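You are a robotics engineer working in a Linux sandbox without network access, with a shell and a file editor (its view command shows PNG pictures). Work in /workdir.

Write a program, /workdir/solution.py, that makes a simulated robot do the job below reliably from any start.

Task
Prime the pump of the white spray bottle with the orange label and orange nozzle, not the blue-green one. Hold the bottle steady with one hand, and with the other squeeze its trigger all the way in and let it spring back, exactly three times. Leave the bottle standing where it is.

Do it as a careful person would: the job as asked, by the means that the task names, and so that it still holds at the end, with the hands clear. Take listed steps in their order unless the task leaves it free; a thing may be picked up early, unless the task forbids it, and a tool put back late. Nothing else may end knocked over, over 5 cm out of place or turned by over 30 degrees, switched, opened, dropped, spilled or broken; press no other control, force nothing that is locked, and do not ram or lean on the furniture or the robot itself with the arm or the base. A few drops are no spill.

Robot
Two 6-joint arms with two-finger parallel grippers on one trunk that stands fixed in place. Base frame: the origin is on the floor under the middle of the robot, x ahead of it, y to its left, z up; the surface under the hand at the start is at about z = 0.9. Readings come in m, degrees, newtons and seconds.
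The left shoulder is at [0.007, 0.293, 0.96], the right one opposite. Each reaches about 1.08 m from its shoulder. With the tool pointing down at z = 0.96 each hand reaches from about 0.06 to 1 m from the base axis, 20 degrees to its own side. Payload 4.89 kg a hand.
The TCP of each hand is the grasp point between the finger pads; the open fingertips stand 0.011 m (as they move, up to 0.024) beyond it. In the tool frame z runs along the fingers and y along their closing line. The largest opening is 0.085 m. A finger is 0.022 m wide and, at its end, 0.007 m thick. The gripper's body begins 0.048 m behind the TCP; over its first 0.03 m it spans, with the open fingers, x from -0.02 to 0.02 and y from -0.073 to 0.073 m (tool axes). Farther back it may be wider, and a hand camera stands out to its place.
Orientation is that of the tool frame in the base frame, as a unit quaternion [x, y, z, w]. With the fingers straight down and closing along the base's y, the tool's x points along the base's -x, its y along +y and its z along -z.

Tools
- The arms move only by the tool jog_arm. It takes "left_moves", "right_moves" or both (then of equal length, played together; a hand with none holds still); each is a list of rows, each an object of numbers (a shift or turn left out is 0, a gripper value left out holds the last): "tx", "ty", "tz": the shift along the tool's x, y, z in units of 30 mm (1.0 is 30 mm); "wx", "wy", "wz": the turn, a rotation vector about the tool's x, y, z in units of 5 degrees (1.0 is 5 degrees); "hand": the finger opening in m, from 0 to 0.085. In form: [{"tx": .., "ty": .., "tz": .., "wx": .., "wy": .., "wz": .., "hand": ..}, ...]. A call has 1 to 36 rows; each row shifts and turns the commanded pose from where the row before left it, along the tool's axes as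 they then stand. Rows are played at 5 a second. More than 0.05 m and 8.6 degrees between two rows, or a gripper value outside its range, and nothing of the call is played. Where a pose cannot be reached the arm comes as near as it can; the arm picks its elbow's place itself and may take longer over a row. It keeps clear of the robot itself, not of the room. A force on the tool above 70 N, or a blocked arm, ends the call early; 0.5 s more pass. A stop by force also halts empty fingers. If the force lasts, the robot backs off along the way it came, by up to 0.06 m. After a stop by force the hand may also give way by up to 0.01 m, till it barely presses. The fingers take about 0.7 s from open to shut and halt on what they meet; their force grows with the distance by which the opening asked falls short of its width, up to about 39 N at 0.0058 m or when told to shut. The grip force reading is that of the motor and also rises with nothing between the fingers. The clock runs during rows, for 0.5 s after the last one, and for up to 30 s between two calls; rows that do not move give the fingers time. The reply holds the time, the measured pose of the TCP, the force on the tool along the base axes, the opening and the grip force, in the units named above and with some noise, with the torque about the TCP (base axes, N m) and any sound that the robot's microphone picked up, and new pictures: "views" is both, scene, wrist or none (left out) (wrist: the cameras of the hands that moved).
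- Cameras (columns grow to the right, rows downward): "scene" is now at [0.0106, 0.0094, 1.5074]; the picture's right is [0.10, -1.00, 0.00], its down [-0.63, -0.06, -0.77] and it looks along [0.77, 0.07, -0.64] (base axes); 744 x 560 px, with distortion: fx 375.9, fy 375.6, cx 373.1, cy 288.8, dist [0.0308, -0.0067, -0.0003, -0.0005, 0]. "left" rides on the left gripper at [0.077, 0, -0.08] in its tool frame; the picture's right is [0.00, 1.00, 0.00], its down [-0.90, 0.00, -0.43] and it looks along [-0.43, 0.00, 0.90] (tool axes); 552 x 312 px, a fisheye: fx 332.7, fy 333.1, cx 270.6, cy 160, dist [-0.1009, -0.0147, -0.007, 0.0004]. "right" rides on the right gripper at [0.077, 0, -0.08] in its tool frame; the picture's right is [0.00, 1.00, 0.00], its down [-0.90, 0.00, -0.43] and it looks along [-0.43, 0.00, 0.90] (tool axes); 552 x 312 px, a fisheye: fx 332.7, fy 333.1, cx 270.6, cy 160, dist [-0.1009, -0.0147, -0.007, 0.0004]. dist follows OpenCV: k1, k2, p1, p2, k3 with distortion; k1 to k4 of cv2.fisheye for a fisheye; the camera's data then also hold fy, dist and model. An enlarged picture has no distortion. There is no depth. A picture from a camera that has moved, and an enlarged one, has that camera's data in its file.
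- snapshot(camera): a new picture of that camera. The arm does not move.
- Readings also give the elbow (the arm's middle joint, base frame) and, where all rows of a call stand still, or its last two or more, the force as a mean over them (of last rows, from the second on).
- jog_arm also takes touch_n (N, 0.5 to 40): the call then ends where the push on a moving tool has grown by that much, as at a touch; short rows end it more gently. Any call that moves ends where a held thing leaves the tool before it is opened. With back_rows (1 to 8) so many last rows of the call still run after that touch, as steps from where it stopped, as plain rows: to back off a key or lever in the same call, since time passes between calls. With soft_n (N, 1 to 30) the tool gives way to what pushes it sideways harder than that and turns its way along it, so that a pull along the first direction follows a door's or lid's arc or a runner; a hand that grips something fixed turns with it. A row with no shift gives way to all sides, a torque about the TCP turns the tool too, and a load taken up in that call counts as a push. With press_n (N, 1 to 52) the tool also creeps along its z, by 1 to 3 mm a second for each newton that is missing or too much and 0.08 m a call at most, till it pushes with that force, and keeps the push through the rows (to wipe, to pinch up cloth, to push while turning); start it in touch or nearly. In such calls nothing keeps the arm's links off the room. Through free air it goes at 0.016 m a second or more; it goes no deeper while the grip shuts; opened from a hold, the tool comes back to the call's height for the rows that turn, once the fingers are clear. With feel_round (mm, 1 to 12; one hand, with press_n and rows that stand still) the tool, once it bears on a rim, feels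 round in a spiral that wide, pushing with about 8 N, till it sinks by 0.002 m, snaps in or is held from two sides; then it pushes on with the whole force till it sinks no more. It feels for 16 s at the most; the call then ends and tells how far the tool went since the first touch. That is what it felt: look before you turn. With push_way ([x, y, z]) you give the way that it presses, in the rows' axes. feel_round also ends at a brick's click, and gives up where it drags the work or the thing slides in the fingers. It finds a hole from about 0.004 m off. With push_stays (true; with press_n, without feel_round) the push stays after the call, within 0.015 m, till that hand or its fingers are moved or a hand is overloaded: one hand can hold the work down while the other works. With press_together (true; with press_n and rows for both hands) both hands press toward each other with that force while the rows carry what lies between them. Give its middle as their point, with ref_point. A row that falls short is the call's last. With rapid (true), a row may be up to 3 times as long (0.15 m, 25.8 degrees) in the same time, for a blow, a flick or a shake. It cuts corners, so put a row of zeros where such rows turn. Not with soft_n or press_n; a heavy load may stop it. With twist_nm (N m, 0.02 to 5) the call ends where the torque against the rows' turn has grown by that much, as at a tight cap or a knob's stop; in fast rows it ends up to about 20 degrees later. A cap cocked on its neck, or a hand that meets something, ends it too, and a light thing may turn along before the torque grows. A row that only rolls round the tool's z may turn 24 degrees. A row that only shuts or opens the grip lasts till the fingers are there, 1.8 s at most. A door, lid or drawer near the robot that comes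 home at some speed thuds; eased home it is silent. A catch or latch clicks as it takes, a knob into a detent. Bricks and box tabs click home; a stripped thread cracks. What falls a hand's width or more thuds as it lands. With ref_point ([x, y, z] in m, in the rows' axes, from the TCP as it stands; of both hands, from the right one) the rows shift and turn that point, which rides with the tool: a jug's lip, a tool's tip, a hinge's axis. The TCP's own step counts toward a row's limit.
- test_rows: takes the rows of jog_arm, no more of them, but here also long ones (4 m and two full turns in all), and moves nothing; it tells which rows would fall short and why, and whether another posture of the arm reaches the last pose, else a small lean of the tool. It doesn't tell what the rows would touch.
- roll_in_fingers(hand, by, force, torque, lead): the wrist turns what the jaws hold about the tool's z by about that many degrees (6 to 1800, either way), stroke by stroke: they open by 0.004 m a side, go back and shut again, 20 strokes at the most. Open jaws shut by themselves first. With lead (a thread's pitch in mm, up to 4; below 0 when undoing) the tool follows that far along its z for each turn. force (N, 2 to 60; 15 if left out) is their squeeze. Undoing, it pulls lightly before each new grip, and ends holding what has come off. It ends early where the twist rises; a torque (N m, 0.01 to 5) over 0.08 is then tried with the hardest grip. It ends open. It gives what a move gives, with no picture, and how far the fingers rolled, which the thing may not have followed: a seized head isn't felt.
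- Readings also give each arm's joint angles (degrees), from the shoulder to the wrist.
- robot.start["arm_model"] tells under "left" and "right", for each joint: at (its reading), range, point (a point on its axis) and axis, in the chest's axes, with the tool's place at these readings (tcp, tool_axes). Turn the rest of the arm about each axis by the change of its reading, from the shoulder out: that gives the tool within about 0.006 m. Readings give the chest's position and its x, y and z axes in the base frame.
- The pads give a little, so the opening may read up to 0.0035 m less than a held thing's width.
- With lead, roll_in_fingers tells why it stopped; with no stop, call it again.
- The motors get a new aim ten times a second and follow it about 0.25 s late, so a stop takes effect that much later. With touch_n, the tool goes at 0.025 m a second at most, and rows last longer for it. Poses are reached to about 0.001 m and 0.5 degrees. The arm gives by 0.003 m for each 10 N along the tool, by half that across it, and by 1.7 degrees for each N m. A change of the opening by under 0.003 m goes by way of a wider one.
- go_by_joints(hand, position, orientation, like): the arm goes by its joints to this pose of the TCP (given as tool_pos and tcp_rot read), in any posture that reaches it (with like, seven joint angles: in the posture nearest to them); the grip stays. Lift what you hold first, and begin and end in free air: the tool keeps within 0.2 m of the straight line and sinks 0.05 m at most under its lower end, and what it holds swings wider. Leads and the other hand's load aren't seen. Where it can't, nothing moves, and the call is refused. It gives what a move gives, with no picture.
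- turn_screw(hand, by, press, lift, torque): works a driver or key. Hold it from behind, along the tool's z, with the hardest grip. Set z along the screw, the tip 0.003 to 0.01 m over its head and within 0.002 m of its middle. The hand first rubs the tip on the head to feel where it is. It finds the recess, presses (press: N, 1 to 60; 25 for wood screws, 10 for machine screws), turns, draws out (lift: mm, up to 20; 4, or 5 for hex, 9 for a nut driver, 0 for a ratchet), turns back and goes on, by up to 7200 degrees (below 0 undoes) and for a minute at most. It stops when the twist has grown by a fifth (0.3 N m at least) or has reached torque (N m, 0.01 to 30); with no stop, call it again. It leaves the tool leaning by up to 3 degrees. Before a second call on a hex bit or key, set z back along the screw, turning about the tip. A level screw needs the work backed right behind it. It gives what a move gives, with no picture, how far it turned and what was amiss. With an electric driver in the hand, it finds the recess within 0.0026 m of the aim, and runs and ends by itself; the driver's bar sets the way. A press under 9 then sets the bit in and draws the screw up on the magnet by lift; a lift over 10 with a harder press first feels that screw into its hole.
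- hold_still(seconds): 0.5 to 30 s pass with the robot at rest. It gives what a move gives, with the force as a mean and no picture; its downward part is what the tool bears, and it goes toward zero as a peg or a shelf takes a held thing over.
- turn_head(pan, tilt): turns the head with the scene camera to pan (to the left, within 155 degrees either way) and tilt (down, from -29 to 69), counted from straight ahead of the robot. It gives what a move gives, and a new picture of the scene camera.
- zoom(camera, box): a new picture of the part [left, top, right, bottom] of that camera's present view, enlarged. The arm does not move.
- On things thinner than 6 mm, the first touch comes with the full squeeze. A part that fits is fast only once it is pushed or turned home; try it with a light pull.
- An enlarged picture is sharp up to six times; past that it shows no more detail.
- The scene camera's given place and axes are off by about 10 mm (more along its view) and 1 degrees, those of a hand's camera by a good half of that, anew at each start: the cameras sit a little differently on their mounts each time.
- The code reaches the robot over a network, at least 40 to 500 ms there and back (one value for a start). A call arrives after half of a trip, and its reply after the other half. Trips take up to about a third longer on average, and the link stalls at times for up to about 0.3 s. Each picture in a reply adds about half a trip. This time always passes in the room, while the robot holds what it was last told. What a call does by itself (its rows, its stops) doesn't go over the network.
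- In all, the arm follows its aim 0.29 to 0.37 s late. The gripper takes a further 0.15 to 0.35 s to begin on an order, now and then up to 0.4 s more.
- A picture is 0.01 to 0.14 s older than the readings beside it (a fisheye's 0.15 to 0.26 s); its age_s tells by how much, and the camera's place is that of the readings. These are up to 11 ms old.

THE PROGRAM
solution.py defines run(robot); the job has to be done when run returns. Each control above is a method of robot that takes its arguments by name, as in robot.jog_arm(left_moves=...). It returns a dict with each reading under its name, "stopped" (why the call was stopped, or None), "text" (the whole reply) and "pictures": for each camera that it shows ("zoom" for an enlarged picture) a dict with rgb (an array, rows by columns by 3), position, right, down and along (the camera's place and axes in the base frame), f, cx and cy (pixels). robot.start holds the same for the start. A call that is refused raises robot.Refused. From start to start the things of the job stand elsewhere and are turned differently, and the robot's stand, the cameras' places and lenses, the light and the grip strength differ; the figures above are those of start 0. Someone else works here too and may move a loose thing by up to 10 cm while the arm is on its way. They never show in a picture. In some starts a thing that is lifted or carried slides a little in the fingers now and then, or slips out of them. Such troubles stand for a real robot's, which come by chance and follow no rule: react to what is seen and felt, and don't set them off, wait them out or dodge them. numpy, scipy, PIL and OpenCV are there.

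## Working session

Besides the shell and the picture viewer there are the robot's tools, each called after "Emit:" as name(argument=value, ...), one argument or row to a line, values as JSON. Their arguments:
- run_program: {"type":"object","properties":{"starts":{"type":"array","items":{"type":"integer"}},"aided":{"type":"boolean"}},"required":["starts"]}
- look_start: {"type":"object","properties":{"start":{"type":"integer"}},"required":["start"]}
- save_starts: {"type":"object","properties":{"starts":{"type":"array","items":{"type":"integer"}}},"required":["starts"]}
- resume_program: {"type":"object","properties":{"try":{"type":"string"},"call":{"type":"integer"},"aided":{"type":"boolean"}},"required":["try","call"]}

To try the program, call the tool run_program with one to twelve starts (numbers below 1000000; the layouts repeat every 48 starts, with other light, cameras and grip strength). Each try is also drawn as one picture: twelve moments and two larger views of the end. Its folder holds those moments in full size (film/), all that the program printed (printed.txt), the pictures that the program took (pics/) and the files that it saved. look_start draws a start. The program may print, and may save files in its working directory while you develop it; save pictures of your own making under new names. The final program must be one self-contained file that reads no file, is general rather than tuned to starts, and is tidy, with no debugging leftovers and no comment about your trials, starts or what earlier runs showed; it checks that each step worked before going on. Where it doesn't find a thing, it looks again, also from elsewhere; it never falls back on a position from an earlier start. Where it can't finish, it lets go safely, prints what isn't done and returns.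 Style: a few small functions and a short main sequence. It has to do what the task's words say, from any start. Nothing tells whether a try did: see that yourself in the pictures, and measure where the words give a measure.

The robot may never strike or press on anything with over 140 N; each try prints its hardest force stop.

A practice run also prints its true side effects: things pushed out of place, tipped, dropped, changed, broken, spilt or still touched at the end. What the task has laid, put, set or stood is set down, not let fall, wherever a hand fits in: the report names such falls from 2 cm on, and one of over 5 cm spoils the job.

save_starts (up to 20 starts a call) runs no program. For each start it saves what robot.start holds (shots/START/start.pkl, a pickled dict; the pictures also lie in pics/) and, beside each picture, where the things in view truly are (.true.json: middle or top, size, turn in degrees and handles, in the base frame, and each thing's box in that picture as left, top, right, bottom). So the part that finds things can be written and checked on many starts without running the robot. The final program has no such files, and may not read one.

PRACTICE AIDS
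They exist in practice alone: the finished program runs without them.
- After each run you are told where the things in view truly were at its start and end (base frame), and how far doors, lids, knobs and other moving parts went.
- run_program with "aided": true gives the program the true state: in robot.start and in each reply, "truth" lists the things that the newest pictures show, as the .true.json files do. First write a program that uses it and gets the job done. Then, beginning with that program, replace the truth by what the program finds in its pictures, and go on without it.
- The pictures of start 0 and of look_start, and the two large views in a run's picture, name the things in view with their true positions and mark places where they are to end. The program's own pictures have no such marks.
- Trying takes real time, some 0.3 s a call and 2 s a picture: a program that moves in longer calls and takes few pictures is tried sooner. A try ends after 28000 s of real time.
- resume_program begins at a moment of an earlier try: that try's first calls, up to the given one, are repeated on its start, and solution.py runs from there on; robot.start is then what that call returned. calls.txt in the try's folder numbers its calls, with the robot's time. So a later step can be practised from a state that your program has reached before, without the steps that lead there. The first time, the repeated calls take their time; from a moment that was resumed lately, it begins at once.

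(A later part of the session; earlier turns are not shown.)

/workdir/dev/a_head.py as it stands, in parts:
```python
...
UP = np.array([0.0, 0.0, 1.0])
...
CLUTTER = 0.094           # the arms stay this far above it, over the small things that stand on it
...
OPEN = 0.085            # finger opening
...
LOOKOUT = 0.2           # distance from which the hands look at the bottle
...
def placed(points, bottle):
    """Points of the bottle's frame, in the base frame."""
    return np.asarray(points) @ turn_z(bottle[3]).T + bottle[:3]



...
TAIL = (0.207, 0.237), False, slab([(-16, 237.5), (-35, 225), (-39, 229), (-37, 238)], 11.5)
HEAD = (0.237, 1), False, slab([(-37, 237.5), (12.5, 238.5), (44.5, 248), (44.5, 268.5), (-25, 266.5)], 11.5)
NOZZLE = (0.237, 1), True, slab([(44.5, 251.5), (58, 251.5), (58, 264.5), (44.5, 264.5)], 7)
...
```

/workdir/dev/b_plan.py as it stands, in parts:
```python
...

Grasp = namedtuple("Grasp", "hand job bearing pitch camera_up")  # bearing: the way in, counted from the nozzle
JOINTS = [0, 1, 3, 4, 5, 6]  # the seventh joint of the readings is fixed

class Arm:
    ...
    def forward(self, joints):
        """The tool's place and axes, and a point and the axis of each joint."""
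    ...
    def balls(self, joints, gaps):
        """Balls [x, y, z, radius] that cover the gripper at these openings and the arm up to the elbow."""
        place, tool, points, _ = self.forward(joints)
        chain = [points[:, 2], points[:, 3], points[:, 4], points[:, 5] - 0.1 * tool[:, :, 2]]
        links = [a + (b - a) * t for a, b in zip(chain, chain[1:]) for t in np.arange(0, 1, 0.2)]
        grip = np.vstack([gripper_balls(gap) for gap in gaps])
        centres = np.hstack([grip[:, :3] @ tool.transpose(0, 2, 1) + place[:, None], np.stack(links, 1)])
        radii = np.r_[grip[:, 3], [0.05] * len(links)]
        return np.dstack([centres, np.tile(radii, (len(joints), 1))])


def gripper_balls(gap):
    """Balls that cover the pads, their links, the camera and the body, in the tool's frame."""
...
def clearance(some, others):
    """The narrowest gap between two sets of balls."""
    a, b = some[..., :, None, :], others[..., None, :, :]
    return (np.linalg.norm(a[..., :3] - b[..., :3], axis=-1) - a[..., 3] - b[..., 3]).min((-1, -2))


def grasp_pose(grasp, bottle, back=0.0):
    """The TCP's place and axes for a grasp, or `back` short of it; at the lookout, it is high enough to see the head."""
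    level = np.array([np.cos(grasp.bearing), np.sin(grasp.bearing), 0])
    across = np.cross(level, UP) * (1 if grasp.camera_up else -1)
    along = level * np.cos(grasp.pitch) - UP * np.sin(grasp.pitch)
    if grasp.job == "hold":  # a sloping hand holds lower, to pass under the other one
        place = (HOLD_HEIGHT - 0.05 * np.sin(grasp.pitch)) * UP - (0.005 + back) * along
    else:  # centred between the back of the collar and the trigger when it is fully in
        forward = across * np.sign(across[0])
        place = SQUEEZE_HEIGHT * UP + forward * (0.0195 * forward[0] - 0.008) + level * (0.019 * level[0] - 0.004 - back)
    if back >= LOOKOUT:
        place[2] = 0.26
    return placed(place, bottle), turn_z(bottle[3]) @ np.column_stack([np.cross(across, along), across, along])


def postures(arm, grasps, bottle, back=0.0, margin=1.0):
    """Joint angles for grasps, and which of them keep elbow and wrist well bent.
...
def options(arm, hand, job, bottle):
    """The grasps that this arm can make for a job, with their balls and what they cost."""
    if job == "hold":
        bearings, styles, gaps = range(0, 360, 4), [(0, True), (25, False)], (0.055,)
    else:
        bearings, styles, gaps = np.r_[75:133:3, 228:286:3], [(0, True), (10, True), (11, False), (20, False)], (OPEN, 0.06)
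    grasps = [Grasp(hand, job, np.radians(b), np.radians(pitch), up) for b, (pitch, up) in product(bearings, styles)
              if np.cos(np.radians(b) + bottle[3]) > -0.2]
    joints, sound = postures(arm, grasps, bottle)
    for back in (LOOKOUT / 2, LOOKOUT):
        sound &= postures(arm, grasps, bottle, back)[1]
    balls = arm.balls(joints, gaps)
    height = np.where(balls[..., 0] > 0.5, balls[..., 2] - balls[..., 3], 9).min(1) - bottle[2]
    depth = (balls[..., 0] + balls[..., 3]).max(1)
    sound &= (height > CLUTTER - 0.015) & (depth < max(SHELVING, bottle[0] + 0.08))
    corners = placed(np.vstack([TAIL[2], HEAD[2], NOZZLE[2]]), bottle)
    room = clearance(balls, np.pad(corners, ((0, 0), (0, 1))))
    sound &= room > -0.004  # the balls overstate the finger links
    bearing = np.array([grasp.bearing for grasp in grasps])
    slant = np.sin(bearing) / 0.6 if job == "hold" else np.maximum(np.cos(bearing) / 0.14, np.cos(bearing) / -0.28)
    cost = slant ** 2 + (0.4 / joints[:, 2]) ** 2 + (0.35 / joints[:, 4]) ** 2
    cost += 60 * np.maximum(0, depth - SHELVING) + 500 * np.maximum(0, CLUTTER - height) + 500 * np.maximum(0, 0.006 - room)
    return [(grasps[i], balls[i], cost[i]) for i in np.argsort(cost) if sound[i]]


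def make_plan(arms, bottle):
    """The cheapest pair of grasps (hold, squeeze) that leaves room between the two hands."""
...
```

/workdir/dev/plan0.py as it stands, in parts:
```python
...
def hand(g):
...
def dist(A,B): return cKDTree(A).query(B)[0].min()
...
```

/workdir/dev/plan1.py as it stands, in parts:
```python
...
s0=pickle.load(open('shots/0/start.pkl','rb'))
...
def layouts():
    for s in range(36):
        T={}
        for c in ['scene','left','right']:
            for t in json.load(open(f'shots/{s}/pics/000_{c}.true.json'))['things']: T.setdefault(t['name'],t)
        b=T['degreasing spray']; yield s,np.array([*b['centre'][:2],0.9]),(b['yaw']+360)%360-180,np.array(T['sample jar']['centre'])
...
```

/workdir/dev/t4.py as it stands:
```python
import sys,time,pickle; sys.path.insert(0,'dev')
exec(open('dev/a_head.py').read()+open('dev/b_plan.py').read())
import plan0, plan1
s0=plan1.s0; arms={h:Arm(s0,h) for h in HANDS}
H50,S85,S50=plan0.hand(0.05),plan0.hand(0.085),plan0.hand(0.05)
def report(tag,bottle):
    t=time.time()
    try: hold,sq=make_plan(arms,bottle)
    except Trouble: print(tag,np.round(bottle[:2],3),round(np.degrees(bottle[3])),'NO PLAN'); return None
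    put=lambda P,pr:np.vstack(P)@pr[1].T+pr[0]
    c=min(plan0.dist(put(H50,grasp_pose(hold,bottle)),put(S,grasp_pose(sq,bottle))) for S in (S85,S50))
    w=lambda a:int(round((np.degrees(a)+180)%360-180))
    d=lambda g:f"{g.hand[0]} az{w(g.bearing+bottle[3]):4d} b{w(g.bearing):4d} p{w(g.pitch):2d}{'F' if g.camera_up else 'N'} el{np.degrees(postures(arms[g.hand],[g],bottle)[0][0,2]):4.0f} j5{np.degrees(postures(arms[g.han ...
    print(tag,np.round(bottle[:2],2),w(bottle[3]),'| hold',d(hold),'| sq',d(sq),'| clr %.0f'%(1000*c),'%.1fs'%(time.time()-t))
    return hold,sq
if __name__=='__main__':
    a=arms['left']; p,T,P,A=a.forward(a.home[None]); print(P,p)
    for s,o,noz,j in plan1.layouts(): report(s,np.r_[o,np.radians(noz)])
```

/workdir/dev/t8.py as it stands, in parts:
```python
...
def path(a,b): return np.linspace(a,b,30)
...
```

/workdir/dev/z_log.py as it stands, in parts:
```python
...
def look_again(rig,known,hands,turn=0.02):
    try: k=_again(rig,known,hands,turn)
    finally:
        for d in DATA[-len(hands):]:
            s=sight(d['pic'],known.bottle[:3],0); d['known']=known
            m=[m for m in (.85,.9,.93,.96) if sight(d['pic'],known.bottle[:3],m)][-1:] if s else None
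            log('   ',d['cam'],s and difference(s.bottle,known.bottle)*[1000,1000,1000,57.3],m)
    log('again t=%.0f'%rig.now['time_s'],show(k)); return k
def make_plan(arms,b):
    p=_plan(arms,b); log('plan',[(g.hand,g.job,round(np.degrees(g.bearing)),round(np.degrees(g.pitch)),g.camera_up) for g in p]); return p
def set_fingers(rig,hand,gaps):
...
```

Emit:
run_program(
  starts=[20,4,1,26],
)

```text
start 20: the program crashed; ended at 124 s after 41 calls; force stops 0; side effects: none; picture: runs/011_start20/film.png
truly, at the start (base frame, m): degreasing spray middle [0.995, -0.098, 1.035], turned 92.0 degrees; degreasing spray trigger middle [0.996, -0.135, 1.125], turned to -0.0 degrees (shut 0.0, open 20.0); cardboard box middle [0.755, -0.285, 0.944], turned -95.0 degrees; jar lid middle [0.755, -0.11, 0.979], turned -90.0 degrees; cable tie middle [0.695, -0.453, 0.902], turned -90.0 degrees; cable tie middle [0.716, -0.453, 0.902], turned -87.0 degrees; sample jar middle [0.755, -0.11, 0.941], turned -90.0 degrees; cable tie middle [0.737, -0.453, 0.902], turned -84.0 degrees
truly, at the end (base frame, m): degreasing spray middle [0.998, -0.101, 1.035], turned 102.0 degrees; degreasing spray trigger middle [1.005, -0.136, 1.125], turned to -0.0 degrees (shut 0.0, open 20.0); print button middle [0.853, 0.14, 0.976], slid to -0.0 (shut 0.0, open 0.002); jar lid middle [0.755, -0.11, 0.979], turned -90.0 degrees; printer lid middle [0.933, 0.17, 0.98], turned to -0.0 degrees (shut 0.0, open 105.0); label roll middle [0.965, 0.04, 0.929], turned 180.0 degrees; sample jar middle [0.755, -0.11, 0.941], turned -90.0 degrees; label printer middle [0.885, 0.17, 0.937], turned -90.0 degrees; label roll middle [0.935, 0.17, 0.937], turned 180.0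 degrees; cardboard box middle [0.718, -0.29, 0.944], turned -102.0 degrees; shop rag middle [1.113, 0.066, 0.9]; top left fixings cabinet drawer middle [1.16, -0.181, 1.132], slid to 0.0 (shut 0.0, open 0.125); cable tie middle [0.716, -0.453, 0.902], turned -87.0 degrees; cable tie middle [0.695, -0.453, 0.902], turned -90.0 degrees; top middle fixings cabinet drawer middle [1.16, -0.31, 1.132], slid to 0.0 (shut 0.0, open 0.125); middle left fixings cabinet drawer middle [1.16, -0.181, 1.035], slid to 0.0 (shut 0.0, open 0.125)
truly, parts that move: degreasing spray trigger turns from 0 (shut) to 20 (open) degrees: -0 at the start, -0 to 20 on the way, -0 at the end; printer lid turns from 0 (shut) to 105 (open) degrees: -0 at the start, -0 to -0 on the way, -0 at the end; top left fixings cabinet drawer slides from 0 (shut) to 125 (open) mm: 0 at the start, 0 to 0 on the way, 0 at the end; middle left fixings cabinet drawer slides from 0 (shut) to 125 (open) mm: 0 at the start, 0 to 0 on the way, 0 at the end; bottom left fixings cabinet drawer slides from 0 (shut) to 125 (open) mm: 0 at the start, 0 to 0 on the way, 0 at the end; right workbench drawer slides from 0 (shut) to 415 (open) mm: 0 at the start, 0 to 0 on the way, 0 at the end; top middle fixings cabinet drawer slides from 0 (shut) to 125 (open) mm: 0 at the start, 0 to 0 on the way, 0 at the end; middle middle fixings cabinet drawer slides from 0 (shut) to 125 (open) mm: 0 at the start, 0 to 0 on the way, 0 at the end
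Done: 3 of 3 full strokes were made.
Traceback (most recent call last):
  File "solution.py", line 614, in run
    finally: pickle.dump(DATA,open('data.pkl','wb'))
             ~~~~~~~~~~~^^^^^^^^^^^^^^^^^^^^^^^^^^^^
_pickle.PicklingError: Can't pickle <class '<run_path>.Estimate'>: import of module '<run_path>' failed

start 4: the program crashed; ended at 116 s after 44 calls; force stops 0; side effects: none; picture: runs/011_start4/film.png
truly, at the start (base frame, m): degreasing spray middle [0.633, -0.146, 1.035], turned -94.0 degrees; degreasing spray trigger middle [0.636, -0.109, 1.125], turned to -0.0 degrees (shut 0.0, open 20.0); jar lid middle [0.755, -0.16, 0.979], turned -90.0 degrees; cable tie middle [0.695, -0.503, 0.902], turned -90.0 degrees; cable tie middle [0.716, -0.503, 0.902], turned -87.0 degrees; sample jar middle [0.755, -0.16, 0.941], turned -90.0 degrees; cardboard box middle [0.755, -0.335, 0.944], turned -95.0 degrees; cable tie middle [0.737, -0.503, 0.902], turned -84.0 degrees; ink pad middle [0.785, 0.3, 0.908], turned -90.0 degrees
truly, at the end (base frame, m): degreasing spray middle [0.631, -0.146, 1.035], turned -86.0 degrees; degreasing spray trigger middle [0.628, -0.11, 1.125], turned to -0.0 degrees (shut 0.0, open 20.0); jar lid middle [0.755, -0.16, 0.979], turned -90.0 degrees; print button middle [0.858, 0.09, 0.976], slid to -0.0 (shut 0.0, open 0.002); sample jar middle [0.755, -0.16, 0.941], turned -90.0 degrees; label printer middle [0.89, 0.12, 0.937], turned -90.0 degrees; ink pad middle [0.785, 0.3, 0.908], turned -90.0 degrees; printer lid middle [0.938, 0.12, 0.98], turned to -0.0 degrees (shut 0.0, open 105.0); label roll middle [0.94, 0.12, 0.937], turned 180.0 degrees; cardboard box middle [0.755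, -0.335, 0.944], turned -95.0 degrees
truly, parts that move: degreasing spray trigger turns from 0 (shut) to 20 (open) degrees: -0 at the start, -0 to 20 on the way, -0 at the end; print button slides from 0 (shut) to 2 (open) mm: -0 at the start, -0 to -0 on the way, -0 at the end; printer lid turns from 0 (shut) to 105 (open) degrees: -0 at the start, -0 to -0 on the way, -0 at the end; right workbench drawer slides from 0 (shut) to 415 (open) mm: 0 at the start, 0 to 0 on the way, 0 at the end
Done: 3 of 3 full strokes were made.
Traceback (most recent call last):
  File "solution.py", line 614, in run
    finally: pickle.dump(DATA,open('data.pkl','wb'))
             ~~~~~~~~~~~^^^^^^^^^^^^^^^^^^^^^^^^^^^^
_pickle.PicklingError: Can't pickle <class '<run_path>.Estimate'>: import of module '<run_path>' failed

start 1: the program crashed; ended at 120 s after 42 calls; force stops 0; side effects: none; picture: runs/011_start1/film.png
truly, at the start (base frame, m): degreasing spray middle [0.958, -0.123, 1.035], turned 128.0 degrees; degreasing spray trigger middle [0.98, -0.152, 1.125], turned to -0.0 degrees (shut 0.0, open 20.0); ink pad middle [0.835, 0.3, 0.908], turned -90.0 degrees; jar lid middle [0.805, -0.16, 0.979], turned -90.0 degrees; cardboard box middle [0.805, -0.335, 0.944], turned -95.0 degrees; cable tie middle [0.745, -0.503, 0.902], turned -90.0 degrees; print button middle [0.916, 0.09, 0.976], slid to -0.0 (shut 0.0, open 0.002); cable tie middle [0.766, -0.503, 0.902], turned -87.0 degrees; sample jar middle [0.805, -0.16, 0.941], turned -90.0 degrees
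truly, at the end (base frame, m): degreasing spray middle [0.957, -0.123, 1.035], turned 134.0 degrees; degreasing spray trigger middle [0.982, -0.15, 1.125], turned to -0.0 degrees (shut 0.0, open 20.0); jar lid middle [0.805, -0.16, 0.979], turned -90.0 degrees; cardboard box middle [0.805, -0.335, 0.944], turned -95.0 degrees; print button middle [0.916, 0.09, 0.976], slid to -0.0 (shut 0.0, open 0.002); sample jar middle [0.805, -0.16, 0.941], turned -90.0 degrees; printer lid middle [0.996, 0.12, 0.98], turned to -0.0 degrees (shut 0.0, open 105.0); label printer middle [0.948, 0.12, 0.937], turned -90.0 degrees; label roll middle [1.028, -0.01, 0.929], turned -180.0 degrees; cable tie middle [0.787, -0.503, 0.902], turned -84.0 degrees; cable tie middle [0.766, -0.503, 0.902], turned -87.0 degrees; cable tie middle [0.745, -0.503, 0.902], turned -90.0 degrees; right workbench drawer middle [0.853, -0.179, 0.778], slid to 0.0 (shut 0.0, open 0.415); ink pad middle [0.835, 0.3, 0.908], turned -90.0 degrees; top left fixings cabinet drawer middle [1.21, -0.231, 1.132], slid to 0.0 (shut 0.0, open 0.125); top middle fixings cabinet drawer middle [1.21, -0.36, 1.132], slid to 0.0 (shut 0.0, open 0.125)
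truly, parts that move: degreasing spray trigger turns from 0 (shut) to 20 (open) degrees: -0 at the start, -0 to 20 on the way, -0 at the end; print button slides from 0 (shut) to 2 (open) mm: -0 at the start, -0 to -0 on the way, -0 at the end; printer lid turns from 0 (shut) to 105 (open) degrees: -0 at the start, -0 to -0 on the way, -0 at the end; right workbench drawer slides from 0 (shut) to 415 (open) mm: 0 at the start, 0 to 0 on the way, 0 at the end; top left fixings cabinet drawer slides from 0 (shut) to 125 (open) mm: 0 at the start, 0 to 0 on the way, 0 at the end; top middle fixings cabinet drawer slides from 0 (shut) to 125 (open) mm: 0 at the start, 0 to 0 on the way, 0 at the end; middle left fixings cabinet drawer slides from 0 (shut) to 125 (open) mm: 0 at the start, 0 to 0 on the way, 0 at the end; bottom left fixings cabinet drawer slides from 0 (shut) to 125 (open) mm: 0 at the start, 0 to 0 on the way, 0 at the end
Done: 3 of 3 full strokes were made.
Traceback (most recent call last):
  File "solution.py", line 614, in run
    finally: pickle.dump(DATA,open('data.pkl','wb'))
             ~~~~~~~~~~~^^^^^^^^^^^^^^^^^^^^^^^^^^^^
_pickle.PicklingError: Can't pickle <class '<run_path>.Estimate'>: import of module '<run_path>' failed

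start 26: the program ran to its end; ended at 45 s after 32 calls; force stops 0; side effects: none; picture: runs/011_start26/film.png
truly, at the start (base frame, m): degreasing spray middle [0.946, -0.108, 1.035], turned -168.0 degrees; degreasing spray trigger middle [0.982, -0.1, 1.125], turned to -0.0 degrees (shut 0.0, open 20.0); print button middle [0.803, 0.09, 0.976], slid to -0.0 (shut 0.0, open 0.002); ink pad middle [0.785, 0.3, 0.908], turned -90.0 degrees; cardboard box middle [0.755, -0.335, 0.944], turned -95.0 degrees; label printer middle [0.835, 0.12, 0.937], turned -90.0 degrees; jar lid middle [0.755, -0.16, 0.979], turned -90.0 degrees; cable tie middle [0.695, -0.503, 0.902], turned -90.0 degrees; printer lid middle [0.883, 0.12, 0.98], turned to -0.0 degrees (shut 0.0, open 105.0); cable tie middle [0.716, -0.503, 0.902], turned -87.0 degrees; sample jar middle [0.755, -0.16, 0.941], turned -90.0 degrees; cable tie middle [0.737, -0.503, 0.902], turned -84.0 degrees; label roll middle [0.885, 0.12, 0.937], turned 180.0 degrees; lot card middle [0.735, 0.48, 0.9], turned -88.0 degrees
truly, at the end (base frame, m): degreasing spray middle [0.946, -0.108, 1.035], turned -168.0 degrees; degreasing spray trigger middle [0.982, -0.1, 1.125], turned to -0.0 degrees (shut 0.0, open 20.0); jar lid middle [0.755, -0.16, 0.979], turned -90.0 degrees
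truly, parts that move: degreasing spray trigger turns from 0 (shut) to 20 (open) degrees: -0 at the start, -0 to -0 on the way, -0 at the end; print button slides from 0 (shut) to 2 (open) mm: -0 at the start, -0 to -0 on the way, -0 at the end; printer lid turns from 0 (shut) to 105 (open) degrees: -0 at the start, -0 to -0 on the way, -0 at the end
Letting go, as the two hands cannot both reach the bottle.
Letting go, as the two hands cannot both reach the bottle.
Letting go, as the two hands cannot both reach the bottle.
Letting go, as the two hands cannot both reach the bottle.
Letting go, as the two hands cannot both reach the bottle.
Not done: 0 of 3 full strokes were made.
```

```bash
cd /workdir && sed -i "s/; d\['known'\]=known/; d['known']=tuple(known)/" dev/z_log.py; cat runs/011_start20/log.txt | cut -c1-170; head -3 runs/011_start26/log.txt; cat runs/011_start4/log.txt runs/011_start1/log.txt | grep -v fingers | cut -c1-150; ls runs/011_start20/film
```

```text
survey [ 0.9942 -0.0995  0.8993] h272.9
plan [('left', 'hold', 36, 25, False), ('right', 'squeeze', 114, 11, False)]
    left [ 1.0995  2.9856 -1.073  -0.8064] [0.96]
    right [ 0.7009  2.6219  0.9705 -1.995 ] [0.96]
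again t=58 [ 0.9951 -0.0969  0.8993] h272.2
    left [-3.3222  3.6148 -0.4919  0.5943] [0.96]
    right [-0.4933  0.3631  1.1416 -1.2612] [0.96]
again t=63 [ 0.9942 -0.0963  0.8999] h272.0
    right [ 0.092  -0.3212  0.313  -1.2856] [0.96]
again t=71 [ 0.9943 -0.0964  0.9   ] h271.7
fingers left 0.0 gap 0.0628 grip 27.8 F [-2.8, 2.1, 3.1] False []
    right [-0.5538 -4.6967  0.5072  3.7669] [0.96]
again t=78 [ 0.9944 -0.1001  0.9003] h274.8
fingers right 0.03 gap 0.0489 grip 27.6 F [-5.4, 1.7, 0.1] True ['heard']
fingers right 0.085 gap 0.0846 grip 0.0 F [0.5, 1.0, 0.4] False ['heard']
fingers right 0.03 gap 0.0493 grip 27.8 F [-4.4, -1.8, 0.3] True ['heard']
fingers right 0.085 gap 0.0853 grip 0.0 F [0.3, -0.1, -0.4] False ['heard']
fingers right 0.03 gap 0.049 grip 27.2 F [-3.5, -0.8, -0.7] True ['heard']
fingers right 0.085 gap 0.0855 grip 0.1 F [0.1, 0.0, -0.3] False ['heard']
fingers left 0.085 gap 0.0849 grip 0.0 F [0.3, -0.1, 0.0] False ['heard']
    left [ 14.3676 -12.6239  -3.6384   3.7249] [0.96]
    right [ 2.5402  0.3146 -0.1173  5.1113] [0.96]
again t=122 [ 0.9971 -0.0996  0.8996] h279.8
survey [ 0.9516 -0.1066  0.8985] h12.6
survey [ 0.9508 -0.1066  0.8985] h12.4
survey [ 0.9513 -0.1065  0.8985] h12.2
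survey [ 0.6304 -0.1499  0.9005] h86.3
plan [('left', 'hold', 200, 0, True), ('right', 'squeeze', 279, 0, True)]
    left [ 1.8174  6.5281  3.8355 -1.4895] [0.96]
    right [ 4.1507  2.7792  0.9228 -0.5197] [0.96]
again t=55 [ 0.6331 -0.1476  0.9017] h85.6
    left [-1.6205  6.5282  0.7365  0.0979] [0.96]
    right [ 1.4609  0.7639 -0.2118 -0.0468] [0.96]
again t=59 [ 0.6334 -0.1466  0.9019] h85.4
    right [ 1.3666 -0.712  -0.4682  0.6428] [0.96]
again t=65 [ 0.6336 -0.1472  0.9018] h85.5
    right [ 1.2699 -0.5568  0.7087  0.1645] [0.96]
again t=72 [ 0.6344 -0.1471  0.9023] h85.4
    left [-3.0637  0.0635  1.1307  6.4549] [0.96]
    right [-0.9745 -0.9288 -1.0013  7.6429] [0.96]
again t=116 [ 0.6322 -0.1481  0.9023] h91.9
survey [ 0.9565 -0.1189  0.899 ] h309.5
plan [('left', 'hold', 16, 0, True), ('right', 'squeeze', 93, 20, False)]
    left [ 1.7465 -6.865   1.3473 -2.9008] [0.96]
    right [-1.9097 -2.0699  0.1925 -5.9979] [0.96]
again t=54 [ 0.9541 -0.1219  0.9005] h307.9
    left [ 2.1601 -1.1406  1.5069 -1.0184] [0.96]
    right [ 0.5504  1.1665 -1.2296 -4.8364] [0.96]
again t=59 [ 0.9541 -0.1214  0.901 ] h307.2
    right [ 0.6996  0.4943 -1.8925 -3.9252] [0.96]
again t=66 [ 0.9542 -0.1212  0.9005] h306.6
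    right [-0.4194  0.0056 -0.5145  2.8031] [0.96]
again t=73 [ 0.9541 -0.121   0.9009] h309.2
    left [ 1.0369 -3.4182  0.8146  3.7202] [0.96]
    right [ 0.4645  0.2647 -2.2125  0.7596] [0.96]
again t=119 [ 0.9536 -0.1225  0.9006] h312.1
00_0s.png
01_24s.png
02_30s.png
03_40s.png
04_53s.png
05_59s.png
06_71s.png
07_79s.png
08_92s.png
09_107s.png
10_117s.png
11_124s.png
```

View /workdir/runs/011_start20/film.png

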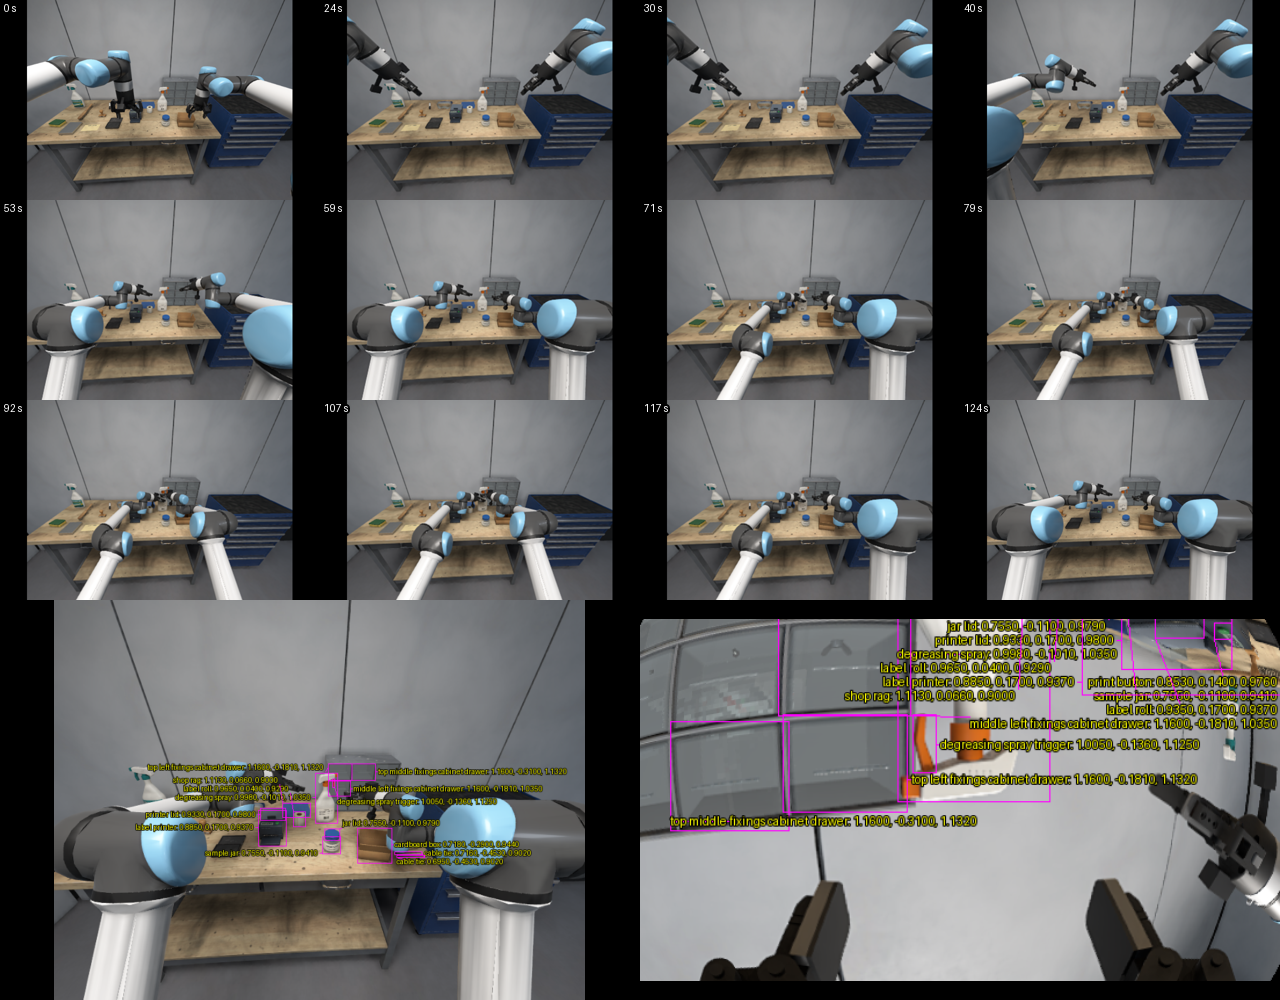

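```bash
cd /workdir && python - <<'E'
from PIL import Image
import glob
F=sorted(glob.glob('runs/011_start20/film/*.png'))
ims=[Image.open(F[i]) for i in (4,5,7,8,10,11)]; print(ims[0].size)
W,H=ims[0].size
out=Image.new('RGB',(1320,660))
for k,im in enumerate(ims): out.paste(im.crop((int(W*.47),int(H*.42),int(W*.47)+220,int(H*.42)+165)).resize((440,330),Image.LANCZOS),((k%3)*440,(k//3)*330))
out.save('dev/m1.png')
E
cat > dev/t13.py <<'E'
import sys; sys.path.insert(0,'dev')
from t4 import *
np.set_printoptions(precision=3,suppress=True)
b=np.array([0.9944,-0.1001,0.9,np.radians(274.8)]); g=Grasp('right','squeeze',np.radians(114),np.radians(11),False)
for back in (0.2,0.08,0):
    j=postures(arms['right'],[g],b,back)[0]; p,T,P,A=arms['right'].forward(j); print(back,np.degrees(j).round(),'\n',P[0,2:],A[0,3:])
E
python dev/t13.py
```

```text
(640, 400)
0.2 [[ -4.  27.  98. 203.  58.  -7.]] 
 [[ 0.256 -0.427  1.337]
 [ 0.574 -0.45   1.109]
 [ 0.583 -0.324  1.109]
 [ 0.691 -0.278  1.187]] [[-0.072 -0.997  0.   ]
 [-0.225  0.016 -0.974]
 [ 0.86   0.473 -0.191]]
0.08 [[  2.  45.  77. 200.  63.  -6.]] 
 [[ 0.361 -0.404  1.259]
 [ 0.693 -0.395  1.05 ]
 [ 0.689 -0.268  1.05 ]
 [ 0.797 -0.22   1.129]] [[ 0.029 -1.    -0.   ]
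 [-0.213 -0.006 -0.977]
 [ 0.86   0.473 -0.191]]
0 [[  5.  56.  57. 190.  66.  -5.]] 
 [[ 0.409 -0.386  1.2  ]
 [ 0.77  -0.357  1.05 ]
 [ 0.76  -0.23   1.05 ]
 [ 0.867 -0.182  1.129]] [[ 0.079 -0.997 -0.   ]
 [-0.208 -0.016 -0.978]
 [ 0.86   0.473 -0.191]]
```

View /workdir/dev/m1.png

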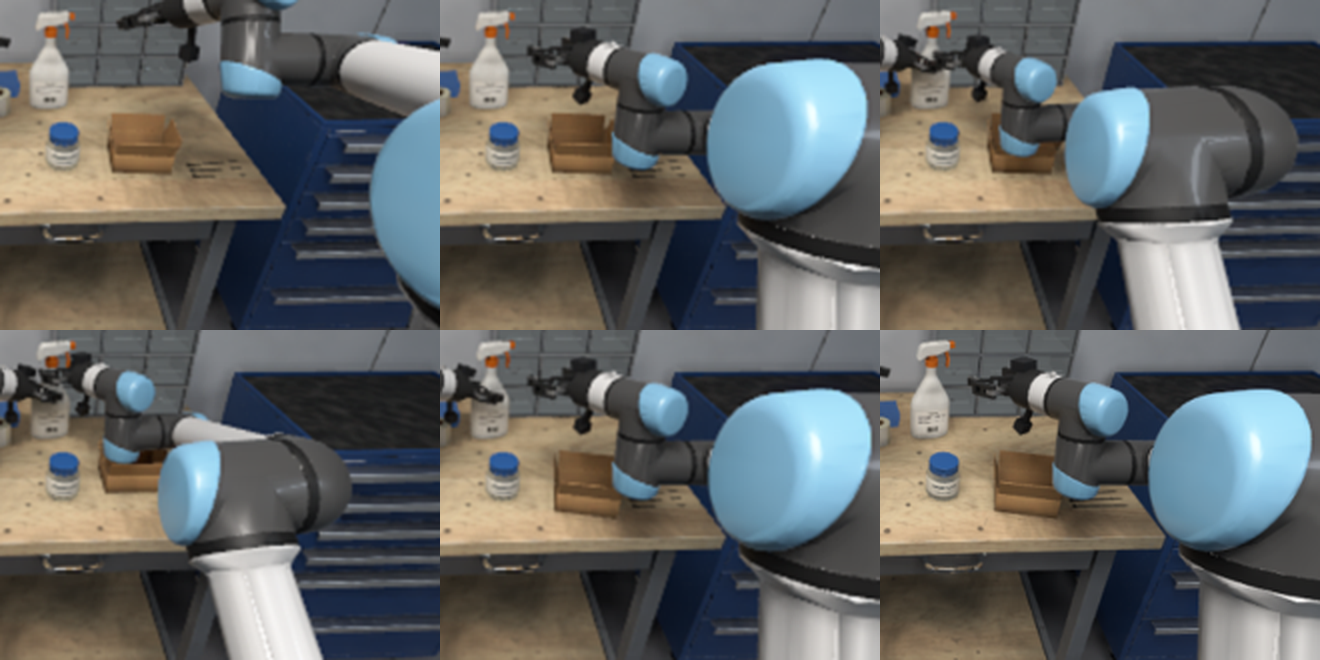

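```bash
cd /workdir && python - <<'E'
import sys; sys.path.insert(0,'dev')
import plan1, numpy as np
np.set_printoptions(precision=3,suppress=True,linewidth=150)
print(np.array(plan1.s0['arm_model']['left']['range']).T, np.array(plan1.s0['arm_model']['right']['range']).T)
L=plan1.layouts()
rows=sorted([(round(o[0]-j[0],3),round(o[1]-j[1],3),round(j[0],3),round(j[1],3),s,round(noz)) for s,o,noz,j in L])
for i in range(0,36,3): print(*[tuple(map(float,r)) for r in rows[i:i+3]])
E
grep -n "def layouts" -A12 dev/plan1.py
```

```text
[[-170.  -95.    0.    2.  -66. -170. -175.]
 [ 170.  112.    0.  164.  273.  170.  175.]] [[-170.  -95.    0.    2.  -66. -170. -175.]
 [ 170.  112.    0.  164.  273.  170.  175.]]
(-0.122, 0.014, 0.755, -0.16, 4.0, 86.0) (-0.105, 0.156, 0.755, -0.16, 9.0, 169.0) (-0.102, 0.148, 0.755, -0.11, 35.0, 98.0)
(-0.099, 0.063, 0.705, -0.16, 12.0, 82.0) (-0.098, 0.11, 0.755, -0.16, 27.0, -134.0) (-0.095, 0.311, 0.805, -0.21, 13.0, 89.0)
(-0.093, 0.274, 0.755, -0.16, 19.0, -79.0) (-0.084, 0.145, 0.755, -0.16, 21.0, 109.0) (-0.082, 0.165, 0.805, -0.16, 24.0, -177.0)
(-0.079, 0.175, 0.805, -0.16, 33.0, -172.0) (-0.073, 0.136, 0.805, -0.21, 25.0, -13.0) (-0.054, 0.143, 0.755, -0.11, 8.0, -153.0)
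(-0.034, 0.135, 0.755, -0.21, 11.0, -163.0) (-0.026, 0.149, 0.755, -0.21, 5.0, -76.0) (-0.023, 0.157, 0.705, -0.21, 0.0, -1.0)
(-0.015, 0.12, 0.755, -0.16, 29.0, -119.0) (-0.005, 0.143, 0.755, -0.16, 18.0, -148.0) (-0.002, 0.109, 0.755, -0.16, 17.0, 155.0)
(0.003, 0.128, 0.755, -0.11, 31.0, -11.0) (0.016, 0.121, 0.755, -0.16, 34.0, -59.0) (0.024, 0.142, 0.805, -0.16, 14.0, 30.0)
(0.039, 0.114, 0.755, -0.16, 22.0, 61.0) (0.046, 0.137, 0.805, -0.16, 6.0, 122.0) (0.079, 0.141, 0.705, -0.21, 32.0, -84.0)
(0.084, 0.115, 0.805, -0.16, 10.0, 114.0) (0.1, 0.123, 0.755, -0.16, 23.0, 13.0) (0.11, -0.006, 0.705, -0.16, 3.0, -65.0)
(0.115, 0.025, 0.755, -0.16, 2.0, 155.0) (0.13, -0.001, 0.705, -0.21, 16.0, 53.0) (0.143, 0.014, 0.705, -0.21, 15.0, 135.0)
(0.153, 0.037, 0.805, -0.16, 1.0, -52.0) (0.176, 0.026, 0.805, -0.16, 7.0, -173.0) (0.178, 0.019, 0.705, -0.16, 30.0, -53.0)
(0.189, 0.048, 0.755, -0.16, 28.0, 133.0) (0.191, 0.052, 0.755, -0.16, 26.0, 12.0) (0.24, 0.012, 0.755, -0.11, 20.0, -88.0)
15:def layouts():
16-    for s in range(36):
17-        T={}
18-        for c in ['scene','left','right']:
19-            for t in json.load(open(f'shots/{s}/pics/000_{c}.true.json'))['things']: T.setdefault(t['name'],t)
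20-        b=T['degreasing spray']; yield s,np.array([*b['centre'][:2],0.9]),(b['yaw']+360)%360-180,np.array(T['sample jar']['centre'])
21-def iv(a):
22-    return (min(a),max(a)) if a else None
23-if __name__=='__main__':
24-  print(aik('left',np.array(s0['left_tool_pos']),np.diag([-1,1,-1.]),False))
25-  for s,o,noz,j in sorted(layouts(),key=lambda l:-l[1][0])[:10]:
26-    print(s,o,noz,'dist',np.hypot(o[0]-.06,o[1]-.42).round(3),np.hypot(o[0]-.06,o[1]+.42).round(3),'cab',round(j[0]+.32-o[0],3))
27-    for h in ARMS:
```

```bash
cd /workdir && cat > dev/t14.py <<'E'
import sys; sys.path.insert(0,'dev')
exec(open('dev/a_head.py').read())
import plan0
from scipy.spatial import cKDTree
from scipy.spatial import ConvexHull
def inside(P,V):
    E=ConvexHull(V).equations; return (P@E[:,:3].T+E[:,3]).max(1)
def pose(b,p,up,roll,H):
    b,p,roll=np.radians([b,p,roll])
    level=np.array([np.cos(b),np.sin(b),0]); across=np.cross(level,UP)*(1 if up else -1); along=level*np.cos(p)-UP*np.sin(p)
    forward=across*np.sign(across[0])
    place=H*UP+forward*(0.0195*forward[0]-0.008)+level*(0.019*level[0]-0.004)
    n=np.cross(across,along); n=n*np.sign(n[2])
    across=across*np.cos(roll)+n*np.sin(roll)*np.sign(across[0])
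    return place,np.column_stack([np.cross(across,along),across,along])
Hs=[np.vstack(plan0.hand(g)) for g in (0.085,0.07,0.058,0.046)]
for p,up,roll,H in [(0,1,0,.202),(10,1,0,.202),(15,0,0,.202),(20,0,0,.202),(15,0,0,.199),(15,0,10,.199),(15,0,15,.197),(18,0,15,.197),(18,0,20,.196),(20,0,20,.196)]:
    row=[]
    for b in (90,80,70,60,50):
        t,R=pose(b,p,up,roll,H)
        row.append([round(1000*min(inside(X@R.T+t,V[2]).min() for X in Hs for V in W)) for W in ((TAIL,HEAD),(NOZZLE,))])
    print(p,up,roll,H,row)
E
python dev/t14.py
```

```text
0 1 0 0.202 [[10, 30], [5, 30], [4, 30], [3, 30], [3, 30]]
10 1 0 0.202 [[8, 25], [2, 25], [1, 26], [-1, 26], [-2, 26]]
15 0 0 0.202 [[6, 23], [0, 23], [-1, 24], [-2, 24], [-4, 25]]
20 0 0 0.202 [[4, 20], [-2, 21], [-3, 22], [-3, 23], [-4, 24]]
15 0 0 0.199 [[6, 25], [1, 26], [0, 26], [0, 27], [-3, 27]]
15 0 10 0.199 [[10, 18], [7, 20], [5, 21], [2, 22], [1, 23]]
15 0 15 0.197 [[12, 16], [11, 19], [8, 20], [5, 21], [3, 22]]
18 0 15 0.197 [[11, 15], [10, 17], [7, 19], [4, 20], [2, 21]]
18 0 20 0.196 [[11, 13], [11, 15], [9, 17], [6, 19], [4, 19]]
20 0 20 0.196 [[10, 12], [10, 14], [8, 16], [5, 18], [3, 19]]
```

```bash
cd /workdir && cp dev/b_plan.py dev/b_plan_old.py && python - <<'E'
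p='dev/b_plan.py'; s=open(p).read()
s=s.replace('''Grasp = namedtuple("Grasp", "hand job bearing pitch camera_up")  # bearing: the way in, counted from the nozzle
''','''# A hand comes in along its bearing (counted from the nozzle), sloping down by pitch, with the front finger raised by roll.
Grasp = namedtuple("Grasp", "hand job bearing pitch roll height camera_up")
BEARINGS = {"hold": np.r_[0:360:4], "squeeze": np.r_[51:133:3, 228:310:3]}
STYLES = {"hold": [(0, 0, 0.154, True), (30, 0, 0.128, False)],
          "squeeze": [(0, 0, 0.202, True), (10, 0, 0.202, True), (20, 0, 0.202, False), (15, 0, 0.202, False), (17, 15, 0.197, False)]}
''')
s=s.replace('''        place, tool, points, _ = self.forward(joints)
        chain = [points[:, 2], points[:, 3], points[:, 4], points[:, 5] - 0.1 * tool[:, :, 2]]
        links = [a + (b - a) * t for a, b in zip(chain, chain[1:]) for t in np.arange(0, 1, 0.2)]
''','''        place, tool, points, _ = self.forward(joints)
        chain = [points[:, 2], points[:, 3], points[:, 4], points[:, 5] - 0.1 * tool[:, :, 2]]
        links = [a + (b - a) * t for a, b in zip(chain, chain[1:]) for t in np.arange(-0.2 * (a is chain[2]), 1, 0.2)]
''')
i=s.index('    level = np.array([np.cos(grasp.bearing)'); j=s.index('    if back >= LOOKOUT')
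s=s[:i]+'''    bearing, pitch, roll = np.radians([grasp.bearing, grasp.pitch, grasp.roll])
    level = np.array([np.cos(bearing), np.sin(bearing), 0])
    across = np.cross(level, UP) * (1 if grasp.camera_up else -1)
    along = level * np.cos(pitch) - UP * np.sin(pitch)
    if grasp.job == "hold":
        place = grasp.height * UP - (0.005 + back) * along
    else:  # centred between the back of the collar and the trigger when it is fully in
        forward = across * np.sign(across[0])
        place = grasp.height * UP + forward * (0.0195 * forward[0] - 0.008) + level * (0.019 * level[0] - 0.004 - back)
        across = across * np.cos(roll) + (UP * np.cos(pitch) + level * np.sin(pitch)) * np.sin(roll) * np.sign(across[0])
'''+s[j:]
i=s.index('    if job == "hold":\n        bearings'); j=s.index('    joints, sound = postures(arm, grasps, bottle)')
s=s[:i]+'''    grasps = [Grasp(hand, job, bearing, *style) for bearing, style in product(BEARINGS[job], STYLES[job])
              if np.cos(np.radians(bearing) + bottle[3]) > -0.2]
'''+s[j:]
s=s.replace('balls = arm.balls(joints, gaps)','balls = arm.balls(joints, [0.055] if job == "hold" else [OPEN, 0.06])')
s=s.replace('bearing = np.array([grasp.bearing for grasp in grasps])','bearing = np.radians([grasp.bearing for grasp in grasps])')
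s=s.replace('(height > CLUTTER - 0.015)','(height > CLUTTER - 0.006)')
open(p,'w').write(s)
p='dev/t4.py'; s=open(p).read()
s=s.replace('''az{w(g.bearing+bottle[3]):4d} b{w(g.bearing):4d} p{w(g.pitch):2d}{'F' if g.camera_up else 'N'}''','''az{w(np.radians(g.bearing)+bottle[3]):4d} b{w(np.radians(g.bearing)):4d} p{g.pitch:2d}{'F' if g.camera_up else 'N'}{g.roll:2d}''')
open(p,'w').write(s)
p='dev/z_log.py'; s=open(p).read()
s=s.replace('round(np.degrees(g.bearing)),round(np.degrees(g.pitch)),','int(g.bearing),g.pitch,g.roll,')
open(p,'w').write(s)
p='dev/a_head.py'; s=open(p).read()
import re
s=re.sub(r'HOLD_HEIGHT.*\nSQUEEZE_HEIGHT.*\n','',s)
open(p,'w').write(s)
E
cat > dev/t10.py <<'E'
import sys; sys.path.insert(0,'dev')
from t4 import *
H=np.arange(-180,180,10)
for xy in eval(sys.argv[1]):
    row=''
    for h in H:
        try:
            hold,sq=make_plan(arms,np.r_[xy,0.9,np.radians(h)]); c=hold.hand[0] if not sq.roll else {'l':'a','r':'b'}[hold.hand[0]]; row+=c if hold.camera_up else c.upper()
        except Trouble: row+='.'
    print('%.2f %.2f'%xy,row,flush=True)
E
export OMP_NUM_THREADS=1 OPENBLAS_NUM_THREADS=1
(python dev/t4.py | tail -36 > dev/plans.txt; python dev/t10.py "[(.91,-.15),(.95,-.2)]" > /tmp/c2) & python dev/t10.py "[(.93,-.12),(.95,-.12),(.97,-.12),(.99,-.12),(1.01,-.12)]"; wait; cat /tmp/c2;  grep -E '^(4|20|21|29|12|13|26|1|7|28|0|35) ' dev/plans.txt; grep -c 'NO PLAN' dev/plans.txt
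```

```text
0.93 -0.12 rrrrrrrrllllllllllarrrrrrrrrrlllllla
0.95 -0.12 rrrrrrrblllllllllllbrrrrrrrrrrllllla
0.97 -0.12 brrrrrrbbb.........bbrrrrrrrrrr....b
0.99 -0.12 bbrrrrrb..............brrrrrrrr.....
1.01 -0.12 .bb.........................rb......
0.91 -0.15 rrrrrrbrlllllllllllrrrrrrrrrrlllllla
0.95 -0.20 bbbbr....................rrrrr......
0 [ 0.68 -0.05] -1 | hold r az  11 b  12 p 0F 0 el 102 j5-103 | sq l az -91 b -90 p20N 0 el  84 j5  22 | clr 17 0.7s
1 [ 0.958 -0.123] -52 NO PLAN
4 [ 0.63 -0.15] 86 | hold r az  34 b -52 p 0F 0 el 119 j5 -56 | sq l az -37 b-123 p15N 0 el 100 j5  86 | clr 14 1.6s
7 [ 0.98 -0.13] -173 | hold r az  35 b-152 p 0F 0 el  48 j5 -56 | sq l az -50 b 123 p17N15 el  19 j5  59 | clr 11 0.8s
12 [ 0.61 -0.1 ] 82 | hold r az  38 b -44 p 0F 0 el 119 j5 -58 | sq l az -35 b-117 p15N 0 el 109 j5  86 | clr 14 2.6s
13 [0.71 0.1 ] 89 | hold r az  69 b -20 p 0F 0 el  75 j5 -36 | sq l az  -7 b -96 p20N 0 el 110 j5 101 | clr 15 1.3s
20 [ 1.  -0.1] -88 | hold r az  52 b 140 p 0F 0 el  19 j5 -38 | sq l az -34 b  54 p17N15 el  13 j5  76 | clr 7 0.6s
21 [ 0.67 -0.02] 109 | hold l az -59 b-168 p 0F 0 el  95 j5 -41 | sq r az  25 b -84 p10F 0 el  91 j5 -88 | clr 10 1.2s
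26 [ 0.95 -0.11] 12 | hold r az  -4 b -16 p 0F 0 el  53 j5-111 | sq l az -63 b -75 p17N15 el  18 j5  43 | clr 3 0.7s
28 [ 0.94 -0.11] 133 | hold l az -43 b-176 p 0F 0 el  21 j5 -65 | sq r az  46 b -87 p15N 0 el  66 j5  47 | clr 13 0.7s
29 [ 0.74 -0.04] -119 | hold r az  53 b 172 p 0F 0 el  90 j5 -42 | sq l az -32 b  87 p10F 0 el  75 j5 -81 | clr 12 1.4s
35 [0.65 0.04] 98 | hold r az  62 b -36 p 0F 0 el  95 j5 -40 | sq l az -10 b-108 p15N 0 el 113 j5 106 | clr 14 1.5s
1
```

```bash
cd /workdir && cat > dev/t15.py <<'E'
import sys; sys.path.insert(0,'dev')
from t4 import *
np.set_printoptions(precision=0,suppress=True,linewidth=170)
a=arms['left']
for hd in (-45,135):
  b=np.r_[0.97,-0.12,.9,np.radians(hd)]
  for p,h in ((25,.133),(28,.133),(30,.128),(30,.135),(33,.125),(36,.12)):
    G=[Grasp('left','hold',az-hd,p,0,h,False) for az in (-25,-35,-45,-55,-65)]
    j,ok=postures(a,G,b); balls=a.balls(j,[0.055])
    H=np.where(balls[...,0]>.5,balls[...,2]-balls[...,3],9)-.9
    corners = placed(np.vstack([TAIL[2], HEAD[2], NOZZLE[2]]), b)
    tr=[plan0.dist(np.vstack(plan0.hand(.055))@grasp_pose(g,b*0)[1].T+grasp_pose(g,b*0)[0],np.vstack([plan0.HEAD,plan0.TRIG])) for g in G]
    print(hd,p,h,'elbow',np.degrees(j[:,2]),'height',1000*H.min(1),H.argmin(1),'room',1000*clearance(balls,np.pad(corners,((0,0),(0,1)))),'true',1000*np.array(tr))
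print(balls.shape,len(gripper_balls(.05)))
E
python dev/t15.py
```

```text
-45 25 0.133 elbow [31. 32. 29. 22.  2.] height [79. 79. 81. 81. 67.] [83 83 83 64 64] room [16. 16. 19. 16. 25.] true [11. 11. 12. 11. 11.]
-45 28 0.133 elbow [30. 31. 28. 21.  2.] height [88. 88. 88. 88. 55.] [64 64 64 64 64] room [10. 11. 13. 11. 34.] true [6. 6. 7. 6. 6.]
-45 30 0.128 elbow [29. 30. 27. 20.  2.] height [87. 87. 87. 87. 45.] [64 64 64 64 64] room [ 9. 10. 12. 10. 43.] true [6. 5. 6. 5. 6.]
-45 30 0.135 elbow [28. 29. 26. 19.  2.] height [94. 94. 94. 94. 43.] [64 64 64 64 64] room [ 6.  6.  9.  6. 45.] true [5. 4. 5. 4. 5.]
-45 33 0.125 elbow [27. 28. 25. 17.  2.] height [91. 91. 91. 91. 75.] [64 64 64 64 64] room [ 6.  6.  9.  6. 19.] true [4. 3. 4. 3. 4.]
-45 36 0.12 elbow [24. 25. 22. 13.  7.] height [92. 92. 92. 92. 96.] [64 64 64 64 64] room [4. 4. 7. 4. 8.] true [4. 3. 4. 3. 4.]
135 25 0.133 elbow [31. 32. 29. 22.  2.] height [79. 79. 81. 81. 67.] [83 83 83 64 64] room [24. 22. 22. 22. 37.] true [7. 6. 6. 6. 7.]
135 28 0.133 elbow [30. 31. 28. 21.  2.] height [88. 88. 88. 88. 55.] [64 64 64 64 64] room [19. 17. 18. 17. 51.] true [3. 2. 2. 2. 3.]
135 30 0.128 elbow [29. 30. 27. 20.  2.] height [87. 87. 87. 87. 45.] [64 64 64 64 64] room [20. 19. 19. 19. 62.] true [3. 2. 2. 2. 3.]
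135 30 0.135 elbow [28. 29. 26. 19.  2.] height [94. 94. 94. 94. 43.] [64 64 64 64 64] room [14. 12. 13. 12. 64.] true [2. 1. 1. 1. 2.]
135 33 0.125 elbow [27. 28. 25. 17.  2.] height [91. 91. 91. 91. 75.] [64 64 64 64 64] room [18. 17. 18. 17. 35.] true [1. 2. 2. 2. 1.]
135 36 0.12 elbow [24. 25. 22. 13.  7.] height [92. 92. 92. 92. 96.] [64 64 64 64 64] room [18. 18. 19. 18. 16.] true [1. 1. 1. 1. 1.]
(5, 89, 4) 73
```

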